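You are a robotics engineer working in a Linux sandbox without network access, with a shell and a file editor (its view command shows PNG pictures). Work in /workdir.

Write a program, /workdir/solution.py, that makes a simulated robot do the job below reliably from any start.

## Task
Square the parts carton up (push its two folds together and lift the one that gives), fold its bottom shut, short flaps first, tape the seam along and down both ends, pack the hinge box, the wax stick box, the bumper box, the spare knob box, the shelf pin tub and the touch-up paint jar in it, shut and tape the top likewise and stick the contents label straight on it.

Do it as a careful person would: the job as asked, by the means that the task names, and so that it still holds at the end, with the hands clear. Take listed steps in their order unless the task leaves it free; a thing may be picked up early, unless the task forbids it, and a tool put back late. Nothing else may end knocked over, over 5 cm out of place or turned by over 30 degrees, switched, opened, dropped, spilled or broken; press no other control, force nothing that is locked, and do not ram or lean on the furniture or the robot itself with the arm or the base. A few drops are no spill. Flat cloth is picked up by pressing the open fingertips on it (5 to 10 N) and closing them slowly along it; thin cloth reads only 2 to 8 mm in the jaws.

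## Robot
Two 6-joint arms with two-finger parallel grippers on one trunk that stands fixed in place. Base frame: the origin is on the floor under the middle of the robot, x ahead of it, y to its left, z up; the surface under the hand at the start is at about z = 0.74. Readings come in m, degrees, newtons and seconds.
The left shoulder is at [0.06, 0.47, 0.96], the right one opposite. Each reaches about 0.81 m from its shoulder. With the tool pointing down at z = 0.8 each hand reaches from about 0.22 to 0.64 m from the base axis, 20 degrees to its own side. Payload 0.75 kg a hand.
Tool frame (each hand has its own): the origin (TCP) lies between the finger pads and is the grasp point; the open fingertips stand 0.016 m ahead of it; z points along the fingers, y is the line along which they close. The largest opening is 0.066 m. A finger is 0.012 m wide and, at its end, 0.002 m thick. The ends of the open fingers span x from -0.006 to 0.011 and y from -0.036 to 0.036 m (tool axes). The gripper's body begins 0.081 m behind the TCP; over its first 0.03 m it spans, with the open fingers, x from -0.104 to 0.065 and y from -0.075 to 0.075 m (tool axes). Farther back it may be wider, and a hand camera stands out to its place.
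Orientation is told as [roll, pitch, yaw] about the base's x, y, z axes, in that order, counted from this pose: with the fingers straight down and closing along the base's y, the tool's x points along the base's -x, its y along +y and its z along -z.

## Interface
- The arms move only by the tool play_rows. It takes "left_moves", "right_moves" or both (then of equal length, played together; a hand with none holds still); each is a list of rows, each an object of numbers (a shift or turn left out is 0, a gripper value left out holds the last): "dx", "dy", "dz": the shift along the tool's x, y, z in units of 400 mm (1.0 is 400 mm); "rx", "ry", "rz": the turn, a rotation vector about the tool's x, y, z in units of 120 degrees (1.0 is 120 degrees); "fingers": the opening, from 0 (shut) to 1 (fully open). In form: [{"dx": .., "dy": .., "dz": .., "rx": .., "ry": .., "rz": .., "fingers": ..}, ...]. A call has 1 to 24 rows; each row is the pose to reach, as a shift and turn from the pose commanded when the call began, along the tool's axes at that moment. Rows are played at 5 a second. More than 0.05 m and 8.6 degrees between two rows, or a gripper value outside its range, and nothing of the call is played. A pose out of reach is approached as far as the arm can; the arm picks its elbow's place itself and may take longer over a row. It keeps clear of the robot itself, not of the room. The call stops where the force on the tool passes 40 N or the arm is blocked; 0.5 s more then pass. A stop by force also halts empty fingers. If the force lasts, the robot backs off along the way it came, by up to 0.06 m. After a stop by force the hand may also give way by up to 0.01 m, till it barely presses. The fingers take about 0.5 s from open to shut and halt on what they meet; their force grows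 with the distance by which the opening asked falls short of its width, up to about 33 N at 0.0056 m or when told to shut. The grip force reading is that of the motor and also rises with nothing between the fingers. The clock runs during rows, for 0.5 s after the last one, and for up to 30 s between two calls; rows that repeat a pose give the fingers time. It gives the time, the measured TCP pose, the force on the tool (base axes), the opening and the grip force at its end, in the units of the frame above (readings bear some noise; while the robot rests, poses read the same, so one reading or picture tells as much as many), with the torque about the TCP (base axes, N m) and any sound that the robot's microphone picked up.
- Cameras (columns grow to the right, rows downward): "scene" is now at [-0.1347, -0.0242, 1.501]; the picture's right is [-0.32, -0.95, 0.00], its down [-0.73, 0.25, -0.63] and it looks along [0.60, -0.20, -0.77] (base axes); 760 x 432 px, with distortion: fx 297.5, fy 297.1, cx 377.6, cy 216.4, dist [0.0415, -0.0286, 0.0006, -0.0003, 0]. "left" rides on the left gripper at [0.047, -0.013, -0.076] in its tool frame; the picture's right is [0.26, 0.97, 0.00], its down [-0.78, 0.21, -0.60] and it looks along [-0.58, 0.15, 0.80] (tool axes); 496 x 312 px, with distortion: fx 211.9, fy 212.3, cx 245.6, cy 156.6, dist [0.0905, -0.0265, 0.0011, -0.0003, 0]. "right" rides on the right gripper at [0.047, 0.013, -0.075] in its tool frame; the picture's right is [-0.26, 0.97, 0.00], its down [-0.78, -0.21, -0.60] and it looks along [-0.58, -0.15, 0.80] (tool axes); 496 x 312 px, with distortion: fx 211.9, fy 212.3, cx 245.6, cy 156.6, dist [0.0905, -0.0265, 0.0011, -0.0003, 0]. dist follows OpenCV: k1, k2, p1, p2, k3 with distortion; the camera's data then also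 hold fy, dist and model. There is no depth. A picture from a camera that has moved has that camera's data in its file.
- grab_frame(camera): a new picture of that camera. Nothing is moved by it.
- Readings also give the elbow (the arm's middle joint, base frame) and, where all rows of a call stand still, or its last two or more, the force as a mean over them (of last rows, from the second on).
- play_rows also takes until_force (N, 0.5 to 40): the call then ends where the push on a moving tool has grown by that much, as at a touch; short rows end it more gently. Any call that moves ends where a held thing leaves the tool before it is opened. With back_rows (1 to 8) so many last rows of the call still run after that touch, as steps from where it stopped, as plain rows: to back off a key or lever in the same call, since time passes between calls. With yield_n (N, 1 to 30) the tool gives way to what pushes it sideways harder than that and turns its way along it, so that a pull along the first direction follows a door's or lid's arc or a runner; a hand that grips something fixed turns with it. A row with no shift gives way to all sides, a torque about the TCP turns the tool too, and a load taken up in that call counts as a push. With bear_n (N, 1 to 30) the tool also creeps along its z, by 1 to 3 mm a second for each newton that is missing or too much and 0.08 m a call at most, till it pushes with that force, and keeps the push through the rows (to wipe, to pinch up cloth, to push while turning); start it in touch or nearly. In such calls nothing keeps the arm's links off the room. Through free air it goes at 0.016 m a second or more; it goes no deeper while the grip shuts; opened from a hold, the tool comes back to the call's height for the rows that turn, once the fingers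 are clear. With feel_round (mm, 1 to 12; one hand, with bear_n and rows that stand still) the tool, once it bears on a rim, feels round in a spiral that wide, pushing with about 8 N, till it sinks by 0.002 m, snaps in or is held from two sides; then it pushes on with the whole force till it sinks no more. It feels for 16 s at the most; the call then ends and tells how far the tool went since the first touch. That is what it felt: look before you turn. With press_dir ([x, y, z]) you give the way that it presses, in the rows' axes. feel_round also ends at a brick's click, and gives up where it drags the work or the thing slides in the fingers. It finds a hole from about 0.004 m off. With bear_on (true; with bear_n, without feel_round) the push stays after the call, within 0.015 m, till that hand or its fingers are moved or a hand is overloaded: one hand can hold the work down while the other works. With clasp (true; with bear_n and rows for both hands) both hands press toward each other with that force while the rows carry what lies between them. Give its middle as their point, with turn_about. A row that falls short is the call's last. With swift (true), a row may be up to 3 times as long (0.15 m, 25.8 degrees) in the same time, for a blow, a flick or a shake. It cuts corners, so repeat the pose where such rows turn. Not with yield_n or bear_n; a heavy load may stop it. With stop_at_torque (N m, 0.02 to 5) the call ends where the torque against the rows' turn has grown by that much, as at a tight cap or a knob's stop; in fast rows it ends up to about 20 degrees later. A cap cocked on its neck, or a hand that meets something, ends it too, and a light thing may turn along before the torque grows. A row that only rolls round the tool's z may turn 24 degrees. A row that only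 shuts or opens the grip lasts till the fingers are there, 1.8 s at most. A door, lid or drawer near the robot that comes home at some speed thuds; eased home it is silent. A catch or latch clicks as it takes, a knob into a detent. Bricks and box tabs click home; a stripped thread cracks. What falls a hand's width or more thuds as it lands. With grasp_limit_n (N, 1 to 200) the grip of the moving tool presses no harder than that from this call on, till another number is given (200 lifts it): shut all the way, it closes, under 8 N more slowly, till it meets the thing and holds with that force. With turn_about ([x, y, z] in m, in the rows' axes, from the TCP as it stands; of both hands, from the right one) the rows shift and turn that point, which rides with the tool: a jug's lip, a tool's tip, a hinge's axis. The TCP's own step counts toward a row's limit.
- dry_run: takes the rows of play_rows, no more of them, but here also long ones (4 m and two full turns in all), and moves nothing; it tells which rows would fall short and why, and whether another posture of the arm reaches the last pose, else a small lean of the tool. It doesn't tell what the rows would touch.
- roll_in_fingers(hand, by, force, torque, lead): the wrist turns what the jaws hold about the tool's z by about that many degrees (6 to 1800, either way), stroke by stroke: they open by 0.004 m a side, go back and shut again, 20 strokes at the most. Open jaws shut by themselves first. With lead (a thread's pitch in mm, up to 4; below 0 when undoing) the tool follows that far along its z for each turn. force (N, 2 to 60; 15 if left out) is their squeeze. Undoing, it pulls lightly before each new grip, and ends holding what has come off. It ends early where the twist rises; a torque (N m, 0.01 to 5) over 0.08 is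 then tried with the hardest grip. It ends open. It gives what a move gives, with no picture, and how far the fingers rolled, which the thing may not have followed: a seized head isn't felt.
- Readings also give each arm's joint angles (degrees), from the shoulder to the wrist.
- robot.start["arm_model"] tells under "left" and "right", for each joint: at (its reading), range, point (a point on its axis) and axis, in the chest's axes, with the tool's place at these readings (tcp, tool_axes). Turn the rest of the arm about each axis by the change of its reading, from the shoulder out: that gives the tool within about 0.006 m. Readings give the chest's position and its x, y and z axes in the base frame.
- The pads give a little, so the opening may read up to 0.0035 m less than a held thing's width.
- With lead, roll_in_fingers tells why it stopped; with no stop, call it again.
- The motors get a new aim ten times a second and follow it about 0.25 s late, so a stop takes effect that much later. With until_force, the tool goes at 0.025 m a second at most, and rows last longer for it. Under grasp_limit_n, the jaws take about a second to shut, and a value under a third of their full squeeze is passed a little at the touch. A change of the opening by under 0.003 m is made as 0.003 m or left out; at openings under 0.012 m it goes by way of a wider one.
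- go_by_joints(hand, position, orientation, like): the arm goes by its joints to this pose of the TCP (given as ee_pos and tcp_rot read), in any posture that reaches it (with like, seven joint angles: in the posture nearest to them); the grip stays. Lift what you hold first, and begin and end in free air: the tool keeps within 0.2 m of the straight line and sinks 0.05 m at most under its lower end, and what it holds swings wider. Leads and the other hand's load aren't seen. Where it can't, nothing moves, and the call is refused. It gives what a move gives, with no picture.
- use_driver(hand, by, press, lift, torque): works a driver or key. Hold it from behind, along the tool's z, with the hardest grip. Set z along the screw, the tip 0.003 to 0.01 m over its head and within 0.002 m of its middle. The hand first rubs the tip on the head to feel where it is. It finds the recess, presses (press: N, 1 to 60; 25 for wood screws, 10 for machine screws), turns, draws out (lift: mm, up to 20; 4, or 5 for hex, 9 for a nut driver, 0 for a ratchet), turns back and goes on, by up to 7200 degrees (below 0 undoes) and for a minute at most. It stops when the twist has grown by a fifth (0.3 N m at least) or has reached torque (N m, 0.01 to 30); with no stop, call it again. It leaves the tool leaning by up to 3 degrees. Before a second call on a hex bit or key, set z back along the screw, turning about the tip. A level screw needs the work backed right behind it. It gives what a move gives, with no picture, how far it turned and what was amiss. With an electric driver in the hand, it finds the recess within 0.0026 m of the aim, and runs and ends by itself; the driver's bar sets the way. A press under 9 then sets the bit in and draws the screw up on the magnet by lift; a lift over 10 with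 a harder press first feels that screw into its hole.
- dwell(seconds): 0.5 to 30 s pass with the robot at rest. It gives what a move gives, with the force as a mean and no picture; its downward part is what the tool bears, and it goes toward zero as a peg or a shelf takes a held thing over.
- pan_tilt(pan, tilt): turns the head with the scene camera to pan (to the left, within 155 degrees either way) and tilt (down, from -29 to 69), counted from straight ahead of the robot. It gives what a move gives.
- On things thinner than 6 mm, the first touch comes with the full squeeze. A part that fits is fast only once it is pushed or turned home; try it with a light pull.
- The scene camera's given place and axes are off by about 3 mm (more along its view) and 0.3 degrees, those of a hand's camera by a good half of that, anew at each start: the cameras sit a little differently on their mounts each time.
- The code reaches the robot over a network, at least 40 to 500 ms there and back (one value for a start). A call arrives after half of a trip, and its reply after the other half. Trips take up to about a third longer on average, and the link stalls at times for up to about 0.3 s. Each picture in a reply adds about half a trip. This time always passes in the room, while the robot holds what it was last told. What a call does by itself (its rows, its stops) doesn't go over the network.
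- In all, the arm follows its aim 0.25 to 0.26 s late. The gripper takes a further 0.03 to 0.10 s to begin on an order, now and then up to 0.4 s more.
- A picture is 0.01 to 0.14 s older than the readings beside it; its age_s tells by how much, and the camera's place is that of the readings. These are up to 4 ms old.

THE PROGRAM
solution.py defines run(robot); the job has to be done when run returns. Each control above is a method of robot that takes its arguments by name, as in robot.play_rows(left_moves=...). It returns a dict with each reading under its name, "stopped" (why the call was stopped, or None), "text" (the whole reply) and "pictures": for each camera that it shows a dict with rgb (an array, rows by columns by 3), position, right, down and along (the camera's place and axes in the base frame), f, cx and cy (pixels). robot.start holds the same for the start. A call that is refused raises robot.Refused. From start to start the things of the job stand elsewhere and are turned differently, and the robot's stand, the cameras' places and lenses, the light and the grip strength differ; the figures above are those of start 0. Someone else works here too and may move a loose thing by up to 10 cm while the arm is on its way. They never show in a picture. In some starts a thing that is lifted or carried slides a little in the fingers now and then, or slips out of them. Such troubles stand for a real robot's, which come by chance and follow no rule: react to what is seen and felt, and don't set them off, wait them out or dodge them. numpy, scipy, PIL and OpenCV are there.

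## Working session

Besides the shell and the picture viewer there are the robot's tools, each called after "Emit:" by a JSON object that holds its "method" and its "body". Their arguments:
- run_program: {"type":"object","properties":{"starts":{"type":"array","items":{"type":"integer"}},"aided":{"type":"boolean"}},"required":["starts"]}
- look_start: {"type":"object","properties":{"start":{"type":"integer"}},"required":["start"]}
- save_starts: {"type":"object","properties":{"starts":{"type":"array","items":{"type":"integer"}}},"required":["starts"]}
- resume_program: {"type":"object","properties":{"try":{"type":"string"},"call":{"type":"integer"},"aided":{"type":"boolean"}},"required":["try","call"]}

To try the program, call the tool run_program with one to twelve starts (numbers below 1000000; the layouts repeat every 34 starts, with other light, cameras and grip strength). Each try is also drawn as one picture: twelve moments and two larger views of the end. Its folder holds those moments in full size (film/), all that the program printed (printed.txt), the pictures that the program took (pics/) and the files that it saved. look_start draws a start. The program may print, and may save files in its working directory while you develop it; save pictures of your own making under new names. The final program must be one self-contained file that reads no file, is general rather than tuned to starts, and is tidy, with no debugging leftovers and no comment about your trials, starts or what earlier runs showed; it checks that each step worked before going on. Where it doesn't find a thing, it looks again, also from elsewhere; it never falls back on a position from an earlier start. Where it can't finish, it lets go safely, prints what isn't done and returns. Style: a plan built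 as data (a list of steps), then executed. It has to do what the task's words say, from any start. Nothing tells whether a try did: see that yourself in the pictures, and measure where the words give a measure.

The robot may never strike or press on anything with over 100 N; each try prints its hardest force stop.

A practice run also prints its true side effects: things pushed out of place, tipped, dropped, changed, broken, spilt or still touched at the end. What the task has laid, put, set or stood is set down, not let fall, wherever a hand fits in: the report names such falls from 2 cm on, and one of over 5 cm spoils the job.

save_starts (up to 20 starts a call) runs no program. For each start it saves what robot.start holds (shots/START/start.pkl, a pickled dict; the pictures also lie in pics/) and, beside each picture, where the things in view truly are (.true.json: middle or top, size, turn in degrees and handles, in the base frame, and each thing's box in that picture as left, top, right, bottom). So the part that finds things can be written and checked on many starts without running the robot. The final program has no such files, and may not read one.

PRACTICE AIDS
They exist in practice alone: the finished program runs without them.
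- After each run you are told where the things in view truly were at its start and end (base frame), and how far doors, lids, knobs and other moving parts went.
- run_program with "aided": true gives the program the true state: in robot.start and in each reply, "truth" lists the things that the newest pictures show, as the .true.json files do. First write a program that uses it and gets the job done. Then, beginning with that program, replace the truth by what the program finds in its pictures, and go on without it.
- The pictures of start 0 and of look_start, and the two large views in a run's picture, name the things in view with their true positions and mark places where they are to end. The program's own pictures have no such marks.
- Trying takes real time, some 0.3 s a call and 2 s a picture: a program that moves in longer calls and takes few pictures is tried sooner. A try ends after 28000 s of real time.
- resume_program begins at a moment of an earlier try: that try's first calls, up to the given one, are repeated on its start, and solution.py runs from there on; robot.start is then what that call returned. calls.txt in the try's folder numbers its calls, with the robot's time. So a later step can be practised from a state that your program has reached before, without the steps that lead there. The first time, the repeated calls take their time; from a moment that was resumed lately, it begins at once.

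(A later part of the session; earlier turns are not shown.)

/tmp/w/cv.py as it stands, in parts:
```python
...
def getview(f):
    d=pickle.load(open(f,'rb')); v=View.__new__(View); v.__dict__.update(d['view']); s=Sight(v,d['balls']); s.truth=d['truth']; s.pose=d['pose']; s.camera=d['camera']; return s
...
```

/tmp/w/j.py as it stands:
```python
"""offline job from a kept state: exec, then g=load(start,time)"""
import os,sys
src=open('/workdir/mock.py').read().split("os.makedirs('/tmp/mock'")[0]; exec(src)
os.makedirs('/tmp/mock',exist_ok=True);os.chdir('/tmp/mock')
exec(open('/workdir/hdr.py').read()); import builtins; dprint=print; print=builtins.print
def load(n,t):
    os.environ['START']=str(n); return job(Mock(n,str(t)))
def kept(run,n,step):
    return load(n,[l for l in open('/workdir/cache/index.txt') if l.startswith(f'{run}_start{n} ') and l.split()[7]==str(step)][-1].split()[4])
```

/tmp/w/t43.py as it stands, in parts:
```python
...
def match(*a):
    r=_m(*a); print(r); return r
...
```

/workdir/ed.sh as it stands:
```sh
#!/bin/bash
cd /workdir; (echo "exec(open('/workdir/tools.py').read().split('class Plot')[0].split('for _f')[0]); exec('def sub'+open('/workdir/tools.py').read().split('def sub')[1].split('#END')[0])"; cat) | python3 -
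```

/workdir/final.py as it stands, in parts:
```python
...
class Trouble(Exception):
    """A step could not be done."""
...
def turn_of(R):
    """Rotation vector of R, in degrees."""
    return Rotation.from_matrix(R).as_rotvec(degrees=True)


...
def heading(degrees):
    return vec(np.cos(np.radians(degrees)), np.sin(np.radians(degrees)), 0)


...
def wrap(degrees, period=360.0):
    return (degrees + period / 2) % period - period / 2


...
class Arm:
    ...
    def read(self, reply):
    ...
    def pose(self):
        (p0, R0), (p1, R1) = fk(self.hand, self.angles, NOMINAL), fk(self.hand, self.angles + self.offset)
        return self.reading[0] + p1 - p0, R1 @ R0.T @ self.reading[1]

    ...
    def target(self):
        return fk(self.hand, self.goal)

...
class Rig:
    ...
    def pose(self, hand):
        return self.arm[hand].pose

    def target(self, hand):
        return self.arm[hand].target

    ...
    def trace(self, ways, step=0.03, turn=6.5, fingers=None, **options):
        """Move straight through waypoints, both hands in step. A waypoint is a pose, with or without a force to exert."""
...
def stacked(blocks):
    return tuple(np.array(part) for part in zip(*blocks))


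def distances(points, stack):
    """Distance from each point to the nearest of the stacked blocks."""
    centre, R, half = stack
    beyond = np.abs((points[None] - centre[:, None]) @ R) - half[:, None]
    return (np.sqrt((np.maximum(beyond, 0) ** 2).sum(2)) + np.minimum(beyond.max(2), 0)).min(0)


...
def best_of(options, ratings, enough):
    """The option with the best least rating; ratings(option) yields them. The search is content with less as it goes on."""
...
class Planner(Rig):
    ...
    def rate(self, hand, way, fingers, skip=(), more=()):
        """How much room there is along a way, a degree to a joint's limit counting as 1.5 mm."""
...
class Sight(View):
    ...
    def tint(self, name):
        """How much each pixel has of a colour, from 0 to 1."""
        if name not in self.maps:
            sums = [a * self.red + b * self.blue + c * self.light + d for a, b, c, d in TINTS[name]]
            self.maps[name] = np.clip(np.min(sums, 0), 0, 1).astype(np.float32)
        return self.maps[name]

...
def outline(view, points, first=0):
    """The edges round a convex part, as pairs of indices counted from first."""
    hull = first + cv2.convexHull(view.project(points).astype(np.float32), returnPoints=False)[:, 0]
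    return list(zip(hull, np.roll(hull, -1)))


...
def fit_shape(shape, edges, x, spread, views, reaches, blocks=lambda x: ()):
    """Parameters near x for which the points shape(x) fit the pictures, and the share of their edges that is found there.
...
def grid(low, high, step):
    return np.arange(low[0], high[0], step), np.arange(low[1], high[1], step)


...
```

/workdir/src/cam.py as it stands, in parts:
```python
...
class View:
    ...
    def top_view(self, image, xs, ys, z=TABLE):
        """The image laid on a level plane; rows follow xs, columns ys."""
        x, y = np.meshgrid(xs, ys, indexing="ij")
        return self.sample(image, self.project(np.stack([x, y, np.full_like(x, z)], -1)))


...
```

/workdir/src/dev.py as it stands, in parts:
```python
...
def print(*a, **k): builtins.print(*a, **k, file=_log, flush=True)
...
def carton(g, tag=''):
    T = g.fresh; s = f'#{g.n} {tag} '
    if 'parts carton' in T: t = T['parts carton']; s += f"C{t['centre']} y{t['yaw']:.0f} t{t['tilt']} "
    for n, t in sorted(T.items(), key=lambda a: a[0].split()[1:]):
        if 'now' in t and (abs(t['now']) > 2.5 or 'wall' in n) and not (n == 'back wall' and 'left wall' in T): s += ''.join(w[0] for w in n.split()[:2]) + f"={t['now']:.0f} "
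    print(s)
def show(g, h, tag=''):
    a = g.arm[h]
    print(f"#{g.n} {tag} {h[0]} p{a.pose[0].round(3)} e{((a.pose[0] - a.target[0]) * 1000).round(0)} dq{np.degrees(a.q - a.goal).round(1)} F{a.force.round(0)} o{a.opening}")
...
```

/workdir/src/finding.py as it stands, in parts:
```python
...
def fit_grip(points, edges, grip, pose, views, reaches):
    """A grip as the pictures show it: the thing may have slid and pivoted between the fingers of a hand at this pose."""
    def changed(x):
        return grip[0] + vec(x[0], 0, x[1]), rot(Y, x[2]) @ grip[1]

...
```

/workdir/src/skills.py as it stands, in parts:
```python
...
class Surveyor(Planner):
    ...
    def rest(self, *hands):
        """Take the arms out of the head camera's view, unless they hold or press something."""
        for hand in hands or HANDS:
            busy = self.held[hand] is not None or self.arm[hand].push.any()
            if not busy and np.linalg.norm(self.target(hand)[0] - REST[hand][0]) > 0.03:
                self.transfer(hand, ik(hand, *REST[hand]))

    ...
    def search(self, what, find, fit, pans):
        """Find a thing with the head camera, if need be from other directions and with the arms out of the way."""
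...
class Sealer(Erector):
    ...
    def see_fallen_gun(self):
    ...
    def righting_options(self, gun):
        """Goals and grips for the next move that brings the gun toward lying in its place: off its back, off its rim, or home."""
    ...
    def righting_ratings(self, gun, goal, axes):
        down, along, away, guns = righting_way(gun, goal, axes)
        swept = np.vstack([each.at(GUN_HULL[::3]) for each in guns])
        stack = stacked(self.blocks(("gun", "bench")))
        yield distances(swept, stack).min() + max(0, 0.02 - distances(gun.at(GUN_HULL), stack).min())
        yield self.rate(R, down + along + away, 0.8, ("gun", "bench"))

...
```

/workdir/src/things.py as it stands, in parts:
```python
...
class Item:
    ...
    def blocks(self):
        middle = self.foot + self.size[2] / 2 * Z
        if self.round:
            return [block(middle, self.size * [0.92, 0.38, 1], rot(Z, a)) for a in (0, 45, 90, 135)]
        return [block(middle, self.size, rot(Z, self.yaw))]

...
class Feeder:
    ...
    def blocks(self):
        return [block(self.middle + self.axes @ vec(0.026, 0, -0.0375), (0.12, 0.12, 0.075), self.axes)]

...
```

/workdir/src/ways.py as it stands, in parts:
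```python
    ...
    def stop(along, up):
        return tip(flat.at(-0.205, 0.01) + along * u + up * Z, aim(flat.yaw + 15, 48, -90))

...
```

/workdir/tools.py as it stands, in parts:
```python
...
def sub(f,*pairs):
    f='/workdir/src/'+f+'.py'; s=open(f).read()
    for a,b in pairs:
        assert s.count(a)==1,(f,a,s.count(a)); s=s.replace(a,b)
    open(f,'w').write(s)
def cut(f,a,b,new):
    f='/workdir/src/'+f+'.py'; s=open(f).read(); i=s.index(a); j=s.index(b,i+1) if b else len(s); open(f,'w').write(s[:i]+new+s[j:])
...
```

```bash
cd /workdir && ./ed.sh <<'E'
sub('core',('from itertools import chain as one_by_one','from itertools import chain as one_by_one, product'))
cut('finding','def fit_gun(gun, views):','def fit_grip(','''def fallen_gun_edges(view, points):
    return [("orange", outline(view, points[:36])), ("red", outline(view, points[36:], 36))]


def fit_gun(gun, views):
    points, edges = (np.vstack([GUN_ROLL, GUN_RED[18:]]), fallen_gun_edges) if gun.roll else (GUN_RED, gun_edges)
    x, share = fit_shape(lambda x: Gun(x, x[2], gun.roll).at(points), edges, [*gun.handle[:2], gun.yaw], LEVEL_SPREAD, views,
                         (0.014, 0.007, 0.003))
    return Gun(x, wrap(x[2]), gun.roll), share


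def find_fallen_gun(view, low, high):
    """The gun in any of the ways in which it can rest, found by its handle."""
    xs, ys = grid(low, high, 0.003)
    bar = np.linspace(-0.05 * X, 0.05 * X, 12)
    x, score = match(view.top_view(view.tint("red"), xs, ys, GUN_LEVEL + 0.005), xs, ys, bar,
                     np.vstack([bar + 0.035 * Y, bar - 0.035 * Y]), range(0, 180, 6))
    fits = [fit_gun(Gun(x + shift * heading(yaw), yaw, roll), [view])
            for roll, yaw, shift in product((0, -90, 90, 180), (x[2], x[2] - 180), (-0.025, -0.005, 0.015))]
    print('  fallen', round(score, 2), [(gun.roll, round(gun.yaw), round(share, 2)) for gun, share in sorted(fits, key=lambda fit: -fit[1])[:6]])  # DEV
    return max(fits, key=lambda fit: fit[1] + (fit[0].roll == 0 and fit[1] > 0.85))[0], score


''')
sub('finding',('''    for slide in (0, -0.022, -0.045):
        for pivot in (0, -12, 12, -26, 26, -42, 42, -58, 58):
            fits.append(fit_shape(shape, edges, [slide, 0.0002 * abs(pivot), pivot], vec(0.01, 0.01, 15), views, reaches))
            if fits[-1][1] > 0.55:
                return changed(fits[-1][0]), fits[-1][1]
''','''    for slides, pivots in (((0,), (0, -12, 12, -26, 26)), ((-0.022, -0.045), range(-54, 55, 18))):
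        fits += [fit_shape(shape, edges, [slide, 0.0002 * abs(pivot), pivot], vec(0.01, 0.01, 15), views, reaches)
                 for slide, pivot in product(slides, pivots)]
        if max(share for _, share in fits) > 0.5:
            break
'''))
cut('skills','    def see_fallen_gun(self):','    def righting_options','''    def see_fallen_gun(self):
        self.rest(R)
        gun = self.search("tape gun", lambda view: find_fallen_gun(view, (0.15, self.mark[1] - 0.5), (0.8, 0.15)), fit_gun, (-35, -15, -50))
        self.things["gun"] = gun.blocks()
        return gun

''')
E
cat > /tmp/w/t46.py <<'E'
exec(open('/tmp/w/cv.py').read())
import glob
D='/workdir/runs/087_start%d/views/%s.pkl'
ims=[]
for n,f in ((1,'0590s'),(1,'0593s'),(1,'0596s'),(1,'0495s'),(1,'0070s'),(3,'0070s'),(5,'0070s'),(11,'0070s')):
    v=getview(D%(n,f)); t=time.time(); gun,score=find_fallen_gun(v,(.15,-.9),(.75,0)); gun,share=fit_gun(gun,[v]); T=v.truth.get('red tape gun',dict(handles=[[0,0,0]],yaw=0))
    print(n,f,gun.roll,round(gun.yaw),round(share,2),(gun.handle-T['handles'][0]).round(3),T['yaw'],time.time()-t)
for n,a,b in ((1,'0570r','0571s'),(1,'0549r','0550s')):
    vs=[getview(D%(n,a)),getview(D%(n,b))]; t=time.time()
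    grip,share=fit_grip(GUN_RED,gun_edges,GUN_GRIP,vs[0].pose[R],vs,(.012,.006,.003)); print(grip[0],turn_of(grip[1]@GUN_GRIP[1].T),share,time.time()-t)
print(Gun((0,0),0).handle)
rng=np.random.default_rng(0)
for n in (1,7,4):
  g=kept('087',n,10); g.gun_home=g.gun
  for k in range(14):
    while True:
        gun=Gun((rng.uniform(.33,.55),rng.uniform(g.mark[1]-.38,-.3)),rng.uniform(-180,180),rng.choice([0,-90,90,180]))
        if distances(gun.at(GUN_HULL),stacked(g.blocks(('gun','bench')))).min()>.01: break
    g.things['gun']=gun.blocks(); t=time.time()
    r,m=best_of(g.righting_options(gun),lambda m:g.righting_ratings(gun,*m),.008)
    print(n,gun.handle[:2].round(2),round(gun.yaw),gun.roll,'->',round(r,4),m and (m[0].handle[:2].round(2),round(m[0].yaw),m[0].roll,turn_of(m[1]@DOWN).round()),round(time.time()-t,1))
E
python3 /tmp/w/t46.py 2>&1 | grep -v '^  best'
```

```text
  fallen 1.0 [(-90, -15, 0.79), (-90, -14, 0.77), (0, 157, 0.58), (0, -24, 0.55), (0, -24, 0.55), (0, -24, 0.5)]
1 0590s -90 -14 0.77 [0.001 0.001 0.001] -14.0 1.0747871398925781
  fallen 1.0 [(-90, -14, 0.79), (-90, -15, 0.77), (0, -24, 0.55), (0, -24, 0.55), (0, 159, 0.55), (0, 158, 0.53)]
1 0593s -90 -14 0.79 [0.001 0.001 0.001] -14.0 0.958674430847168
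  fallen 1.0 [(-90, -16, 0.77), (-90, -14, 0.77), (0, -23, 0.58), (0, -24, 0.58), (90, -21, 0.49), (90, -21, 0.49)]
1 0596s -90 -14 0.77 [-0.     0.002  0.001] -14.0 0.9437975883483887
  fallen 0.95 [(0, 6, 0.98), (0, 6, 0.98), (0, 6, 0.98), (0, -173, 0.75), (0, -173, 0.75), (0, -173, 0.72)]
1 0495s 0 6 0.98 [0.001 0.002 0.   ] 7.0 0.9373328685760498
  fallen 0.96 [(0, 7, 0.98), (0, 7, 0.98), (0, 7, 0.98), (-90, 28, 0.85), (0, -172, 0.74), (0, -172, 0.74)]
1 0070s 0 7 0.98 [0.001 0.003 0.   ] 7.0 0.9300527572631836
  fallen 0.94 [(0, 8, 0.97), (0, 8, 0.97), (0, 8, 0.97), (-90, 28, 0.83), (90, 16, 0.64), (90, 16, 0.61)]
3 0070s 0 8 0.97 [ 0.509 -0.673  0.769] 0 0.9107339382171631
  fallen 0.94 [(0, 0, 0.97), (0, 0, 0.97), (0, 0, 0.97), (90, 8, 0.55), (-90, 11, 0.54), (0, -178, 0.53)]
5 0070s 0 0 0.97 [ 0.487 -0.67   0.769] 0 0.9067733287811279
  fallen 0.93 [(0, -3, 1.0), (0, -2, 1.0), (0, -2, 1.0), (-90, 10, 0.58), (180, 179, 0.57), (180, 179, 0.57)]
11 0070s 0 -2 1.0 [ 0.417 -0.552  0.769] 0 0.92325758934021
[0.0274 0.     0.0158] [  0.     -35.6952   0.    ] 0.6410256410256411 0.6945009231567383
[0.0544 0.     0.0059] [0.     0.4316 0.    ] 0.6122448979591837 0.21407079696655273
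[0.    0.    0.769]
Traceback (most recent call last):
  File "/tmp/w/t46.py", line 20, in <module>
    r,m=best_of(g.righting_options(gun),lambda m:g.righting_ratings(gun,*m),.008)
        ~~~~~~~^^^^^^^^^^^^^^^^^^^^^^^^^^^^^^^^^^^^^^^^^^^^^^^^^^^^^^^^^^^^^^^^^^
  File "world", line 107, in best_of
  File "skills", line 554, in righting_options
TypeError: can't multiply sequence by non-int of type 'numpy.bool'
```

```bash
cd /workdir && sed -i 's/rng.choice(\[0,-90,90,180\])/int(rng.choice([0,-90,90,180]))/' /tmp/w/t46.py && python3 /tmp/w/t46.py 2>&1 | grep -v '^  best' | tail -n +20
```

```text
1 [ 0.47 -0.61] -165 0 -> 0.0465 (array([ 0.38, -0.72]), 6, 0, array([  -0.,   -0., -165.])) 0.2
1 [ 0.49 -0.49] 157 -90 -> 0.0145 (array([ 0.39, -0.6 ]), 0, -28, array([  3.,  15., -23.])) 0.1
1 [ 0.49 -0.65] 131 0 -> 0.027 (array([ 0.38, -0.72]), 6, 0, array([  0.,   0., -49.])) 0.0
1 [ 0.36 -0.44] 53 -90 -> 0.0145 (array([ 0.39, -0.6 ]), 0, -28, array([  17.,    8., -126.])) 0.1
1 [ 0.48 -0.45] 68 90 -> 0.0186 (array([ 0.35, -0.57]), 0, 28, array([ 0., -0., 68.])) 1.2
1 [ 0.36 -0.42] 9 -90 -> 0.0145 (array([ 0.39, -0.6 ]), 0, -28, array([  1., -15.,   9.])) 0.1
1 [ 0.4  -0.52] 140 0 -> 0.037 (array([ 0.38, -0.72]), 6, 0, array([  0.,   0., -40.])) 0.0
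1 [ 0.41 -0.48] -64 180 -> 0.0097 (array([ 0.39, -0.6 ]), 0, -105, array([ -0.,  -0., -64.])) 0.1
1 [ 0.46 -0.58] -39 -90 -> 0.0145 (array([ 0.39, -0.6 ]), 0, -28, array([ -5., -14., -39.])) 0.1
1 [ 0.51 -0.39] -94 180 -> 0.0097 (array([ 0.39, -0.6 ]), -360, -105, array([-0.,  0., 86.])) 0.3
1 [ 0.34 -0.58] -126 180 -> 0.0097 (array([ 0.39, -0.6 ]), 0, -105, array([  -0.,   -0., -126.])) 0.1
1 [ 0.43 -0.39] -97 180 -> 0.0097 (array([ 0.39, -0.6 ]), 0, -105, array([ -0.,  -0., -97.])) 0.1
1 [ 0.42 -0.64] -147 0 -> 0.0494 (array([ 0.38, -0.72]), 6, 0, array([  -0.,   -0., -147.])) 0.1
1 [ 0.46 -0.6 ] 62 180 -> 0.0097 (array([ 0.39, -0.6 ]), 0, -105, array([   0.,    0., -118.])) 0.0
7 [ 0.54 -0.51] -142 0 -> 0.05 (array([ 0.42, -0.59]), 1, 0, array([  -0.,   -0., -142.])) 0.1
7 [ 0.44 -0.49] 43 180 -> 0.0192 (array([ 0.39, -0.51]), 0, -105, array([ 0., -0., 43.])) 0.2
7 [ 0.54 -0.62] 131 0 -> 0.0224 (array([ 0.35, -0.48]), 0, 0, array([  0.,  -0., 131.])) 2.2
7 [ 0.54 -0.58] 170 180 -> 0.0072 (array([ 0.39, -0.51]), 0, -105, array([  1.,  15., -10.])) 0.8
7 [ 0.51 -0.32] -84 0 -> 0.0395 (array([ 0.42, -0.59]), 1, 0, array([ -0.,  -0., -84.])) 0.1
7 [ 0.45 -0.48] 155 90 -> 0.0077 (array([ 0.4 , -0.52]), 340, 28, array([  0.,   0., -25.])) 3.2
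7 [ 0.49 -0.43] -170 0 -> 0.0051 (array([ 0.42, -0.59]), 1, 0, array([  22.,    2., -168.])) 1.8
7 [ 0.49 -0.62] 93 0 -> 0.0061 (array([ 0.38, -0.52]), 0, 0, array([ 11.,  12., -87.])) 1.3
7 [ 0.53 -0.6 ] 123 90 -> 0.009 (array([ 0.38, -0.52]), 0, 28, array([  0.,  -0., 123.])) 0.5
7 [ 0.34 -0.51] -25 180 -> 0.0199 (array([ 0.39, -0.51]), 0, -105, array([ -0.,  -0., -25.])) 0.1
7 [ 0.45 -0.54] -93 180 -> 0.0199 (array([ 0.39, -0.51]), 0, -105, array([ -0.,  -0., -93.])) 0.1
7 [ 0.53 -0.55] -135 180 -> 0.0199 (array([ 0.39, -0.51]), 0, -105, array([  -0.,   -0., -135.])) 0.1
7 [ 0.45 -0.53] -31 -90 -> 0.0147 (array([ 0.39, -0.51]), 0, -28, array([ -0.,  -0., -31.])) 0.1
7 [ 0.51 -0.49] 119 0 -> 0.0119 (array([ 0.38, -0.52]), 0, 0, array([  8.,  14., -61.])) 0.7
4 [ 0.41 -0.74] 55 0 -> 0.0283 (array([ 0.41, -0.76]), 9, 0, array([   0.,    0., -125.])) 0.1
4 [ 0.52 -0.75] -43 0 -> 0.0258 (array([ 0.41, -0.76]), 9, 0, array([ -6., -14., -43.])) 0.2
4 [ 0.4  -0.65] 131 180 -> 0.0102 (array([ 0.39, -0.65]), 0, -105, array([  6.,  14., -49.])) 0.1
4 [ 0.52 -0.53] -56 90 -> 0.0186 (array([ 0.39, -0.65]), 0, 28, array([ -0.,  -0., -56.])) 0.1
4 [ 0.51 -0.46] 165 90 -> 0.0096 (array([ 0.39, -0.65]), 0, 28, array([  0.,  -0., 165.])) 0.3
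4 [ 0.49 -0.37] -91 180 -> 0.0102 (array([ 0.39, -0.65]), -360, -105, array([-12.,  12.,  88.])) 0.3
4 [ 0.36 -0.46] 77 180 -> 0.0081 (array([ 0.39, -0.65]), 0, -105, array([  13.,   11., -102.])) 0.1
4 [ 0.4  -0.69] 62 90 -> 0.0181 (array([ 0.39, -0.65]), 0, 28, array([ 0., -0., 62.])) 0.1
4 [ 0.37 -0.5 ] 37 180 -> 0.0102 (array([ 0.39, -0.65]), 0, -105, array([  19.,    6., -142.])) 0.1
4 [ 0.35 -0.54] 88 180 -> 0.0102 (array([ 0.39, -0.65]), 0, -105, array([ 12.,  12., -92.])) 0.1
4 [ 0.37 -0.59] -157 90 -> 0.0186 (array([ 0.39, -0.65]), 0, 28, array([  -0.,   -0., -157.])) 0.1
4 [ 0.36 -0.74] -155 180 -> 0.0102 (array([ 0.39, -0.65]), 0, -105, array([ -20.,   -5., -154.])) 0.1
4 [ 0.48 -0.62] 76 0 -> 0.0184 (array([ 0.35, -0.62]), 0, 0, array([   0.,    0., -104.])) 1.9
4 [ 0.43 -0.53] 104 0 -> 0.0135 (array([ 0.41, -0.76]), 9, 0, array([  0.,   0., -76.])) 0.0
```

```bash
cd /workdir && ./ed.sh <<'E'
sub('skills',('''        yield self.rate(R, down + along + away, 0.8''','''        yield min(each.at(HUB)[1] for each in guns) - self.mark[1] + 0.43
        yield self.rate(R, down + along + away, 0.8'''))
E
for n in 1 12 3 4; do echo "--- $n"; awk '/== 8 /{f=1} /== 9 /{f=0} f' runs/087_start$n/log.txt | grep -v 'see \(hinge\|wax\|bumper\|spare\|touch\|shelf\)' | cut -c1-165; done
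```

```text
--- 1
== 8 square the carton up t=667 real 691
  best 0.0127 0
  goal [ 0.39  -0.305  0.74 ] -90
#322 see flat carton at [ 0.506 -0.383] -61.9 [0.49 0.99]
#323 see flat carton at [ 0.506 -0.383] -61.9 [0.49 0.99]
#325 see flat carton at [ 0.506 -0.384] -62.0 err [ 0. -1.] [0.48 0.98]
#329 see flat carton at [ 0.395 -0.301] -79.1 err [-0.  1.] [0.42 0.93]
#330 see flat carton at [ 0.395 -0.301] -79.1 err [-0.  1.] [0.42 0.93]
#332 see flat carton at [ 0.395 -0.301] -79.1 err [-1.  1.] [0.43 0.91]
#335 see flat carton at [ 0.392 -0.305] -82.3 err [-1.  1.] [0.43 0.92]
#336 see flat carton at [ 0.392 -0.305] -82.2 err [-1.  1.] [0.43 0.91]
#338 see flat carton at [ 0.392 -0.305] -82.3 err [-1.  1.] [0.43 0.93]
#341 see flat carton at [ 0.395 -0.305] -85.6 err [-0.  1.] [0.44 0.92]
#342 see flat carton at [ 0.395 -0.305] -85.6 err [-0.  1.] [0.43 0.92]
#344 see flat carton at [ 0.395 -0.305] -85.6 err [-0.  1.] [0.43 0.93]
#347 see flat carton at [ 0.391 -0.306] -87.6 err [-1.  1.] [0.41 0.95]
#348 see flat carton at [ 0.391 -0.306] -87.7 err [-1.  1.] [0.41 0.95]
#354 see flat carton at [ 0.391 -0.306] -87.6 err [-1.  1.] [0.42 0.96]
#362  l p[ 0.389 -0.098  0.759] e[-0. -1.  8.] dq[-0.  -1.1  0.7 -1.3  0.1  2.1] F[-2.  2.  1.] o0.0
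#362  r p[ 0.377 -0.502  0.769] e[-0.  0.  2.] dq[ 0.1 -0.6  0.4  0.1 -0.2  0. ] F[ 0. -2. -2.] o0.0655
#362  lw=2 
#364  r p[ 0.372 -0.342  0.918] e[-3. -4. -9.] dq[ 0.   0.9  0.7 -1.1 -0.3  0.6] F[5. 1. 1.] o0.0655
#364  lw=2 
#365  lw=2 
#366  r p[ 0.369 -0.212  0.873] e[-1. -3. -5.] dq[ 0.4  0.6  0.1 -1.6  0.   1.5] F[2. 3. 1.] o0.0655
#366  lw=2 
#368  lw=2 
#369 see carton at [ 0.396 -0.261] -86.6 sh 47 fl [-3. -8.] err [ 6. 18. 53.] -0.0 sh -41.5 true 0 0 0 [0.63]
#370 see flat carton at [ 0.389 -0.277] -86.6 err [-1.  1.] [0.44 0.94]
Trouble: the carton does not stay open
  best 0.0127 0
  goal [ 0.39  -0.305  0.74 ] -90
#378 see carton at [ 0.371 -0.27 ] -86.8 sh 63 fl [ 6. 21.] [0.61]
#379 see flat carton at [ 0.389 -0.277] -86.6 [0.43 0.95]
#380 see carton at [ 0.374 -0.272] -86.6 sh 67 fl [ 5. 19.] [0.62]
#381 see flat carton at [ 0.389 -0.277] -86.6 [0.43 0.95]
#383 see carton at [ 0.396 -0.261] -85.6 sh 49 fl [  2. -10.] err [ 6. 17. 50.] 1.0 sh -39.0 true 0 0 0 [0.63]
#384 see flat carton at [ 0.389 -0.277] -86.6 err [-1.  1.] [0.42 0.91]
#387 see carton at [ 0.392 -0.292] -87.0 sh 83 fl [-5.  2.] err [-1.  6.  5.] 0.2 sh -5.2 true 0 0 0 [0.87]
#388 see flat carton at [ 0.393 -0.297] -87.2 err [-1.  0.] [0.44 0.95]
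#389 see carton at [ 0.399 -0.28 ] -86.5 sh 47 fl [ 2. -7.] err [ 6. 18. 52.] 0.7 sh -40.9 true 0 0 0 [0.75]
#390 see flat carton at [ 0.393 -0.297] -87.2 err [-1.  0.] [0.44 0.95]
#392 see carton at [ 0.399 -0.28 ] -85.9 sh 47 fl [ 3. -7.] err [ 6. 18. 52.] 1.3 sh -40.6 true 0 0 0 [0.74]
#393 see flat carton at [ 0.393 -0.297] -87.2 err [-1.  0.] [0.43 0.94]
#396 see carton at [ 0.4   -0.284] -87.0 sh 48 fl [ 0. -8.] err [ 7. 18. 52.] -0.0 sh -40.4 true 0 0 0 [0.74]
#397 see flat carton at [ 0.392 -0.3  ] -87.1 err [-1.  0.] [0.44 0.93]
#398 see carton at [ 0.399 -0.284] -86.6 sh 47 fl [ 2. -8.] err [ 6. 18. 52.] 0.4 sh -40.7 true 0 0 0 [0.76]
#399 see flat carton at [ 0.392 -0.3  ] -87.1 err [-1.  0.] [0.44 0.95]
#403 see carton at [ 0.399 -0.286] -87.8 sh 49 fl [ 0. -8.] err [ 6. 16. 51.] -0.8 sh -39.3 true 0 0 0 [0.7]
#404 see flat carton at [ 0.392 -0.3  ] -87.0 err [-1.  1.] [0.43 0.95]
#411  l p[ 0.395 -0.084  0.752] e[6. 7. 1.] dq[ 0.9 -0.5  0.8 -1.1  0.2  2.1] F[-2. 10.  4.] o0.0
#411  r p[ 0.383 -0.509  0.769] e[  2. -12.   2.] dq[-1.6 -0.7 -0.1 -0.2 -0.6  0.2] F[  3. -14.   0.] o0.0661
#411  lw=2 
#413  r p[ 0.381 -0.339  0.931] e[ 4. -7.  3.] dq[-0.5 -0.5 -0.3 -1.6 -0.   0.4] F[-2. -5. 13.] o0.0657
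#413  lw=84 
#414  lw=84 
#415  r p[ 0.376 -0.21   0.885] e[ 6. -6.  6.] dq[-0.5 -0.7 -0.5 -1.7  0.7  1.2] F[ 1. -3. 15.] o0.0655
#415  lw=135 
#417  lw=86 
#418 see carton at [ 0.39  -0.235] -88.3 sh 4 fl [1. 1.] err [-2.  1. -1.] -0.2 sh -0.3 true 0 0 0 0 [0.94]
KEEP 8 square the carton up time 900.1 n 418
--- 12
== 8 square the carton up t=416 real 494
  best 0.0127 2
  goal [ 0.378 -0.305  0.74 ] -90
#219 see flat carton at [ 0.46  -0.348] -90.9 [0.49 1.  ]
#220 see flat carton at [ 0.46  -0.347] -90.9 [0.5 1. ]
#222 see flat carton at [ 0.46  -0.347] -91.0 err [-2. -0.] [0.47 0.98]
#225 see flat carton at [ 0.383 -0.308] -90.8 err [-2. -0.] [0.44 0.99]
#226 see flat carton at [ 0.383 -0.308] -90.8 err [-2. -0.] [0.45 0.99]
#232 see flat carton at [ 0.383 -0.308] -90.8 err [-2. -0.] [0.45 0.98]
#240  l p[ 0.397 -0.101  0.759] e[ 3. -2.  9.] dq[ 0.1 -0.6 -0.1 -0.2 -0.3 -0.3] F[-1.  4.  3.] o0.0
#240  r p[ 0.358 -0.504  0.767] e[-1. -1.  0.] dq[-0.2 -0.1  0.2 -0.1  0.1 -0.2] F[ 0. -3. -1.] o0.0655
#240  C[0.388, -0.213, 0.742] y-91 t0 lw=2 
   >> 241 ['stopped in row 24 (right hand): the force on the tool passed its limit at 40 N (the readings are from after the stop); the commanded pose is now the m']
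#241  r p[ 0.376 -0.445  0.926] e[-0.  0.  0.] dq[0. 0. 0. 0. 0. 0.] F[3. 1. 2.] o0.0655
#241  C[0.397, -0.201, 0.756] y-90 t7 lw=2 
#242  C[0.397, -0.201, 0.742] y-90 t0 bw=178 
#243  r p[ 0.363 -0.214  0.871] e[-5. -4. -8.] dq[ 0.1  0.7  0.5 -0.4  0.5  0.2] F[-1. -0. -1.] o0.0655
#243  C[0.397, -0.201, 0.742] y-90 t0 lw=2 
#245  C[0.397, -0.201, 0.742] y-90 t0 lw=2 
#246 see carton at [ 0.372 -0.286] -90.0 sh 65 fl [ 0. 22.] err [-25.   1.  30.] -0.3 sh -23.1 true 0 -0 0 [0.68]
#247 see flat carton at [ 0.396 -0.287] -89.8 err [-2. -1.] [0.49 1.  ]
Trouble: the carton does not stay open
  best 0.0127 2
  goal [ 0.378 -0.305  0.74 ] -90
#255 see carton at [ 0.384 -0.276] -88.5 sh 52 fl [-3. 14.] [0.58]
#256 see flat carton at [ 0.396 -0.287] -89.8 [0.5  0.99]
#257 see carton at [ 0.382 -0.275] -88.5 sh 51 fl [-3. 16.] [0.58]
#258 see flat carton at [ 0.396 -0.287] -89.8 [0.48 0.99]
#260 see carton at [ 0.402 -0.273] -88.8 sh 49 fl [-2. -9.] err [ 5. 14. 50.] 1.1 sh -38.6 true 0 -0 0 [0.64]
#261 see flat carton at [ 0.396 -0.287] -89.8 err [-2. -1.] [0.47 1.  ]
#264 see carton at [ 0.386 -0.289] -90.4 sh 53 fl [-2.  2.] err [ 2. 12. 46.] -0.5 sh -34.9 true 0 -0 0 [0.66]
#265 see flat carton at [ 0.382 -0.301] -90.0 err [-2. -0.] [0.49 1.  ]
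#266 see carton at [ 0.388 -0.287] -89.5 sh 48 fl [-5. -9.] err [ 4. 15. 51.] 0.4 sh -39.7 true 0 -0 0 [0.74]
#267 see flat carton at [ 0.382 -0.301] -89.9 err [-2. -0.] [0.48 0.99]
#271 see carton at [ 0.392 -0.287] -90.2 sh 48 fl [-1. -7.] err [ 8. 15. 52.] -0.3 sh -40.4 true 0 -0 [0.67]
#272 see flat carton at [ 0.382 -0.301] -89.9 err [-2. -0.] [0.49 0.99]
#278  l p[ 0.397 -0.084  0.752] e[8. 8. 1.] dq[ 1.  -0.5  0.7  0.2  0.1  0.5] F[-3. 10.  4.] o0.0
#278  r p[ 0.361 -0.507  0.767] e[  1. -10.   0.] dq[-1.5 -0.3 -0.1 -0.1 -0.5  0.4] F[  2. -15.  -0.] o0.0659
#278  C[0.387, -0.217, 0.742] y-90 t0 lw=2 
#280  r p[ 0.368 -0.337  0.932] e[ 3. -5.  4.] dq[-0.5 -0.6 -0.1 -0.9  0.  -0.1] F[ 1. -1. 16.] o0.0659
#280  C[0.386, -0.221, 0.742] y-90 t0 lw=86 
#281  C[0.386, -0.221, 0.742] y-90 t0 lw=85 
#282  r p[ 0.368 -0.208  0.885] e[ 2. -5.  7.] dq[-0.5 -1.1  0.1 -0.7  0.6  0.5] F[-4. -6. 13.] o0.0655
#282  C[0.387, -0.227, 0.742] y-90 t0 lw=135 
#284  C[0.385, -0.23, 0.742] y-90 t0 lw=86 
#285 see carton at [ 0.382 -0.236] -90.4 sh 4 fl [1. 0.] err [-3.  0. -1.] -0.1 sh -0.2 true 0 -0 -0 0 [0.83]
KEEP 8 square the carton up time 579.6 n 285
--- 3
== 8 square the carton up t=437 real 488
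  best 0.0127 0
  goal [ 0.39  -0.305  0.74 ] -90
#219 see flat carton at [ 0.46 -0.34] -81.1 [0.53 1.  ]
#220 see flat carton at [ 0.46 -0.34] -81.1 [0.53 1.  ]
#222 see flat carton at [ 0.46 -0.34] -81.1 err [-2. -2.] [0.52 0.99]
#225 see flat carton at [ 0.398 -0.303] -87.4 err [-2. -1.] [0.45 0.95]
#226 see flat carton at [ 0.397 -0.303] -87.4 err [-2. -1.] [0.45 0.95]
#232 see flat carton at [ 0.397 -0.303] -87.3 err [-2. -1.] [0.45 0.93]
#238  l p[ 0.402 -0.088  0.752] e[7. 6. 1.] dq[ 0.7 -0.2  0.2  0.8  0.1 -0.2] F[-4. 12.  6.] o0.0
#238  r p[ 0.388 -0.511  0.768] e[  4. -12.   1.] dq[-1.5 -0.1 -0.7 -0.2 -0.1  0.7] F[  5. -13.  -2.] o0.0659
#238  lw=2 
#240  r p[ 0.385 -0.34   0.932] e[ 3. -6.  4.] dq[-0.5 -0.5 -0.3 -1.   0.3 -0.1] F[ 4. -3. 16.] o0.0659
#240  lw=86 
#241  lw=85 
#242  r p[ 0.38  -0.212  0.885] e[ 4. -5.  7.] dq[-0.6 -1.   0.1 -1.1  0.2  0.6] F[-4. -6. 11.] o0.0659
#242  lw=135 
#244  lw=86 
#245 see carton at [ 0.395 -0.238] -87.3 sh 4 fl [0. 0.] err [-3. -1. -1.] -0.1 sh -0.1 true 0 0 0 [0.93]
KEEP 8 square the carton up time 510.7 n 245
--- 4
== 8 square the carton up t=528 real 592
  best 0.0127 2
  goal [ 0.378 -0.305  0.74 ] -90
#233 see flat carton at [ 0.47  -0.396] -90.0 [0.47 1.  ]
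#234 see flat carton at [ 0.47  -0.396] -90.0 [0.47 1.  ]
#236 see flat carton at [ 0.47  -0.396] -90.0 err [-0. -1.] [0.47 0.98]
#239 see flat carton at [ 0.383 -0.308] -91.1 err [-0. -0.] [0.45 0.93]
#240 see flat carton at [ 0.383 -0.308] -91.1 err [-0. -0.] [0.46 0.93]
#245 see flat carton at [ 0.383 -0.308] -91.1 err [-0. -0.] [0.45 0.94]
#251  l p[ 0.403 -0.092  0.752] e[10.  7.  1.] dq[ 1.1 -0.3  0.3  0.6  0.2  0.7] F[2. 8. 3.] o0.0
#251  r p[ 0.36  -0.515  0.768] e[  3. -11.   1.] dq[-1.5 -0.5 -0.3  0.1 -0.6  0.4] F[ -2. -12.   2.] o0.066
#251  lw=2 
#253  r p[ 0.369 -0.344  0.932] e[ 4. -5.  4.] dq[-0.6 -0.5 -0.3 -0.9 -0.1 -0.2] F[ 0. -3. 16.] o0.066
#253  lw=86 
#254  lw=86 
#255  r p[ 0.373 -0.215  0.885] e[ 5. -4.  7.] dq[-0.6 -0.8 -0.3 -1.   0.3  0.4] F[-2. -4. 16.] o0.066
#255  lw=135 
#257  lw=87 
#258 see carton at [ 0.384 -0.242] -92.6 sh 3 fl [2. 0.] err [-1.  0. -1.] -0.3 sh -0.1 true 0 -0 0 [0.92]
KEEP 8 square the carton up time 605.3 n 258
```

```bash
cd /workdir && ./ed.sh <<'E'
sub('ways',('''    def stop(along, up):
        return tip(flat.at(-0.205, 0.01) + along * u + up * Z, aim(flat.yaw + 15, 48, -90))
''','''    def stop(along, up, press=0.0):
        return (*tip(flat.at(-0.205, 0.01) + along * u + up * Z, aim(flat.yaw + 15, 48, -90)), -press * Z)
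'''),('stop(-0.014, -0.001), stop(0.006, -0.001),','stop(-0.014, -0.001, 4), stop(0.006, -0.001, 4),'))
sub('skills',('''        self.lifted = True
        self.trace({L: left[2:3], R: push[2:]}, step=0.006); show(self, L); show(self, R); carton(self)
''','''        self.trace({L: left[2:3], R: push[2:]}, step=0.006); show(self, L); show(self, R); carton(self)
        behind = {hand: (self.target(hand)[0] - self.pose(hand)[0]) @ self.flat.along for hand in HANDS}
        if self.flat.angle < 10 and behind[L] - behind[R] < 0.006:
            self.trace({L: left[1::-1], R: push[1::-1]}, step=0.012)
            raise Trouble("the hands do not bear on the carton's folds")
        self.lifted = True
'''))
E
echo '--- 14 tape'; awk '/== 11 /{f=1} /== 12 /{f=0} f' runs/087_start14/log.txt | grep -v 'see \(hinge\|wax\|bumper\|spare\|touch\|shelf\)\|true\|!!' | cut -c1-150 | sed -n 8,62p; echo '--- 14 top';  awk '/== 20 /{f=1} /== 21 /{f=0} f' runs/087_start14/log.txt | grep -v 'see \(hinge\|wax\|bumper\|spare\|touch\|shelf\)\|true\|!!' | cut -c1-130 | sed -n 24,62p
```

```text
--- 14 tape
#337 gun r p[ 0.536 -0.715  0.772] e[0. 1. 0.] dq[ 0.1 -0.  -0.   0.  -0.1  0.3] F[-7.  2. -1.] o0.0464
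  gun 0.0234 21.6
#339  r p[ 0.532 -0.708  0.779] e[-2.  1. -6.] dq[-0.   0.7 -0.1 -0.  -0.3  0.5] F[ 5. -2. -3.] o0.0219
#341  r p[ 0.516 -0.627  0.824] e[-0.  1. -1.] dq[ 0.1  0.1 -0.2  0.3 -0.1 -0.5] F[-2. -1. -1.] o0.0219
#342  r p[ 0.515 -0.627  0.879] e[-1.  1. -6.] dq[ 0.1  0.9 -0.3  0.3 -0.2 -0.4] F[-2. -1. -6.] o0.0219
#351 press l p[ 0.337 -0.054  0.946] e[-2.  2.  2.] dq[ 0.  -0.7  0.8 -0.9 -0.3  0.9] F[ 1. -2. 16.] o0.0646
#351  C[0.301, -0.168, 0.876] y-61 t90 lb=90 fb=90 bb=90 rb=90 lw=90 
  gun grip [0.0552 0.     0.0058] [0.  0.4 0. ] 0.65
357 r(172,2,-25) lean -65 e[ 1.  2. -2.] F[ 0.  2. -5.] o0.0219
358 r(161,2,-51) lean -66 e[ 1.  1. -1.] F[-2. -1. -4.] o0.0219
359 r(142,2,-64) lean -65 e[ 2.  2. -2.] F[ 3.  1. -6.] o0.0219
362 r(135,0,-60) lean -66 e[ 1. -2. -0.] F[ 8.  3. -8.] o0.0219
   >> 363 ['heard: rip']
363 r(135,1,-27) lean -60 e[-3. -0. -1.] F[ 4.  1. -7.] o0.0228
364 r(153,2,8) lean -36 e[-1.  0. -1.] F[ 2.  0. -9.] o0.0226
365 r(108,4,25) lean 0 e[-1. -1.  2.] F[ 1.  3. -3.] o0.0219
   >> 368 ['heard: rip']
368 r(108,2,12) lean -0 e[ 0. -1.  1.] F[2. 2. 2.] o0.0219
   >> 369 ['heard: rip, rip']
369 r(31,1,12) lean 4 e[ 2. -1.  1.] F[3. 2. 3.] o0.0219
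#374 press l p[ 0.399 -0.023  0.936] e[-3.  2. -3.] dq[-0.1 -0.4  1.1 -0.1 -0.3  0. ] F[-3.  3. 12.] o0.0
#374  C[0.301, -0.169, 0.876] y-61 t90 lb=90 bb=90 fb=90 rb=90 lw=90 
  gun grip [0.0555 0.     0.0064] [ 0.  -0.9 -0. ] 0.65
   >> 377 ['heard: rip, rip, rip']
377 r(-104,1,12) lean 10 e[ 3. -0.  1.] F[ 1. -1.  0.] o0.0219
378 r(-114,-1,24) lean 24 e[ 2. -1. -0.] F[ 1. -1. -5.] o0.0219
379 r(-149,-1,15) lean 55 e[ 1. -2.  4.] F[ 5. -2. -4.] o0.0219
380 r(-147,-1,-11) lean 69 e[ 1. -1.  5.] F[-2.  0. -3.] o0.0219
383 r(-134,2,-35) lean 67 e[  2.   3. -12.] F[-7.  3. -8.] o0.0226
   >> 384 ['heard: snap, rip']
384 r(-135,3,-74) lean 66 e[ 3.  1. -1.] F[ 7. -4. -2.] o0.0226
385 r(-163,-1,-72) lean 60 e[-1. -1.  1.] F[-3.  1. -3.] o0.0226
386 r(-168,-1,-44) lean 47 e[ -1.   0. -11.] F[-12.   6.  -8.] o0.0226
387 r(-171,-1,-16) lean 32 e[-3.  1. -9.] F[-5.  4. -5.] o0.0226
388 r(-173,1,17) lean 16 e[ -3.   2. -10.] F[-1.  1. -7.] o0.0226
   >> 389 ['heard: snap']
389 r(-175,2,61) lean 6 e[-4.  1. -8.] F[-2.  1. -5.] o0.0226
  tilt 10
  gun grip [0.053  0.     0.0044] [ 0.  -1.5  0. ] 0.67
  tilt 10
#399  r p[ 0.529 -0.706  0.784] e[-3.  3. -2.] dq[ 0.3 -0.1  0.6 -0.2 -0.2 -0.2] F[-7.  3. -0.] o0.0219
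#406 see carton at [ 0.378 -0.126] -61.1 sh 2 fl [90. 90.] [0.97]
  tape [0.9, 0.8, 0.8, 0.8, 0.8, 0.1, 0.0]
  tape [0.0, -0.0, -0.0, 0.4, 0.9, 0.2, -0.0]
Trouble: the tape does not run along the whole seam and down both ends
#423 see carton at [ 0.377 -0.126] -60.3 sh 2 fl [90. 90.] [0.97]
#424 see carton at [ 0.378 -0.126] -61.0 sh 2 fl [90. 90.] [0.96]
#425 see carton at [ 0.378 -0.126] -61.0 sh 2 fl [90. 90.] [0.96]
#428 see tape gun  [0.84 0.98]
  tilt 10
#433 see tape gun [1. 2.] -1 [0.82 0.98]
  tilt 10
#435 see tape gun [-1.  0.] -0 [0.79]
  tilt 10
#437 gun r p[ 0.536 -0.719  0.771] e[ 1. -1. -1.] dq[-0.1  0.3 -0.4  0.  -0.2  0.1] F[-5.  2. -0.] o0.046
--- 14 top
846 r(109,4,20) lean 0 e[ 1.  2. -3.] F[-0.  2. -6.] o0.0219
   >> 849 ['heard: rip']
849 r(110,1,12) lean -0 e[ 1. -1.  3.] F[-0.  1.  3.] o0.0219
   >> 850 ['heard: rip, rip']
850 r(33,-1,12) lean 5 e[ 2. -1.  2.] F[ 0.  2. -1.] o0.0219
#856 press l p[ 0.421 -0.006  0.852] e[-0.  2. -2.] dq[ 0.1  0.   0.   0.6  0.1 -0.5] F[-8.  6. 14.] o0.0
#856  C[0.47, -0.073, 0.792] y-64 t90 lb=90 fb=90 lt=90 ft=90 bt=90 lw=90 
  gun grip [0.0564 0.     0.0067] [-0.  -0.3  0. ] 0.68
   >> 859 ['heard: rip, rip, rip']
859 r(-105,-2,13) lean 10 e[ 3. -1.  2.] F[ 3. -1.  0.] o0.0219
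860 r(-116,-0,29) lean 24 e[ 0. -1.  6.] F[ 2. -3. -4.] o0.0219
861 r(-151,-0,23) lean 55 e[ 0. -1. 11.] F[ 5. -3. -4.] o0.0219
862 r(-150,1,-8) lean 65 e[-1. -0. 11.] F[ 0.  0. -4.] o0.0219
   >> 865 ['heard: rip']
865 r(-133,2,-35) lean 64 e[  3.   1. -15.] F[-13.   4.  -8.] o0.0224
866 r(-134,1,-59) lean 63 e[ 5.  2. -3.] F[10. -8. -2.] o0.0226
867 r(-156,11,-55) lean 58 e[ 1. -1. -1.] F[10. -6. -3.] o0.0222
   >> 868 ['stopped in row 5 (right hand): the force on the tool passed its limit at 40 N (the readings are from after the stop); 
868 r(-152,3,-88) lean 54 e[ 0. -0.  0.] F[14. -9. -2.] o0.0222
   >> 869 ['stopped in row 4 (right hand): the force on the tool passed its limit at 40 N (the readings are from after the stop); 
869 r(-140,2,-89) lean 56 e[ 0.  0. -0.] F[13. -9.  0.] o0.0219
870 r(-163,16,33) lean 19 e[-2. -0.  6.] F[-5.  4. -7.] o0.0219
   >> 871 ['heard: snap']
871 r(-163,15,74) lean 9 e[-2. -1.  7.] F[-1.  2. -6.] o0.0219
  tilt 10
  gun grip [0.0521 0.     0.0077] [ 0.  -2.2  0. ] 0.59
  tilt 10
#882  r p[ 0.521 -0.712  0.779] e[-8.  2. -7.] dq[-0.4  0.4  0.4  0.9 -1.  -0.5] F[-8.  4. -1.] o0.0219
#889 see carton at [ 0.393 -0.111] -64.0 sh 1 fl [90. 90.] [0.97]
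  tape [0.8, 0.8, 0.8, 0.8, 0.8, 0.9, 0.8]
  tape [0.7, 0.7, 0.7, 0.3, 0.7, 0.7, 0.7]
KEEP 20 tape the top time 1828.2 n 899
```

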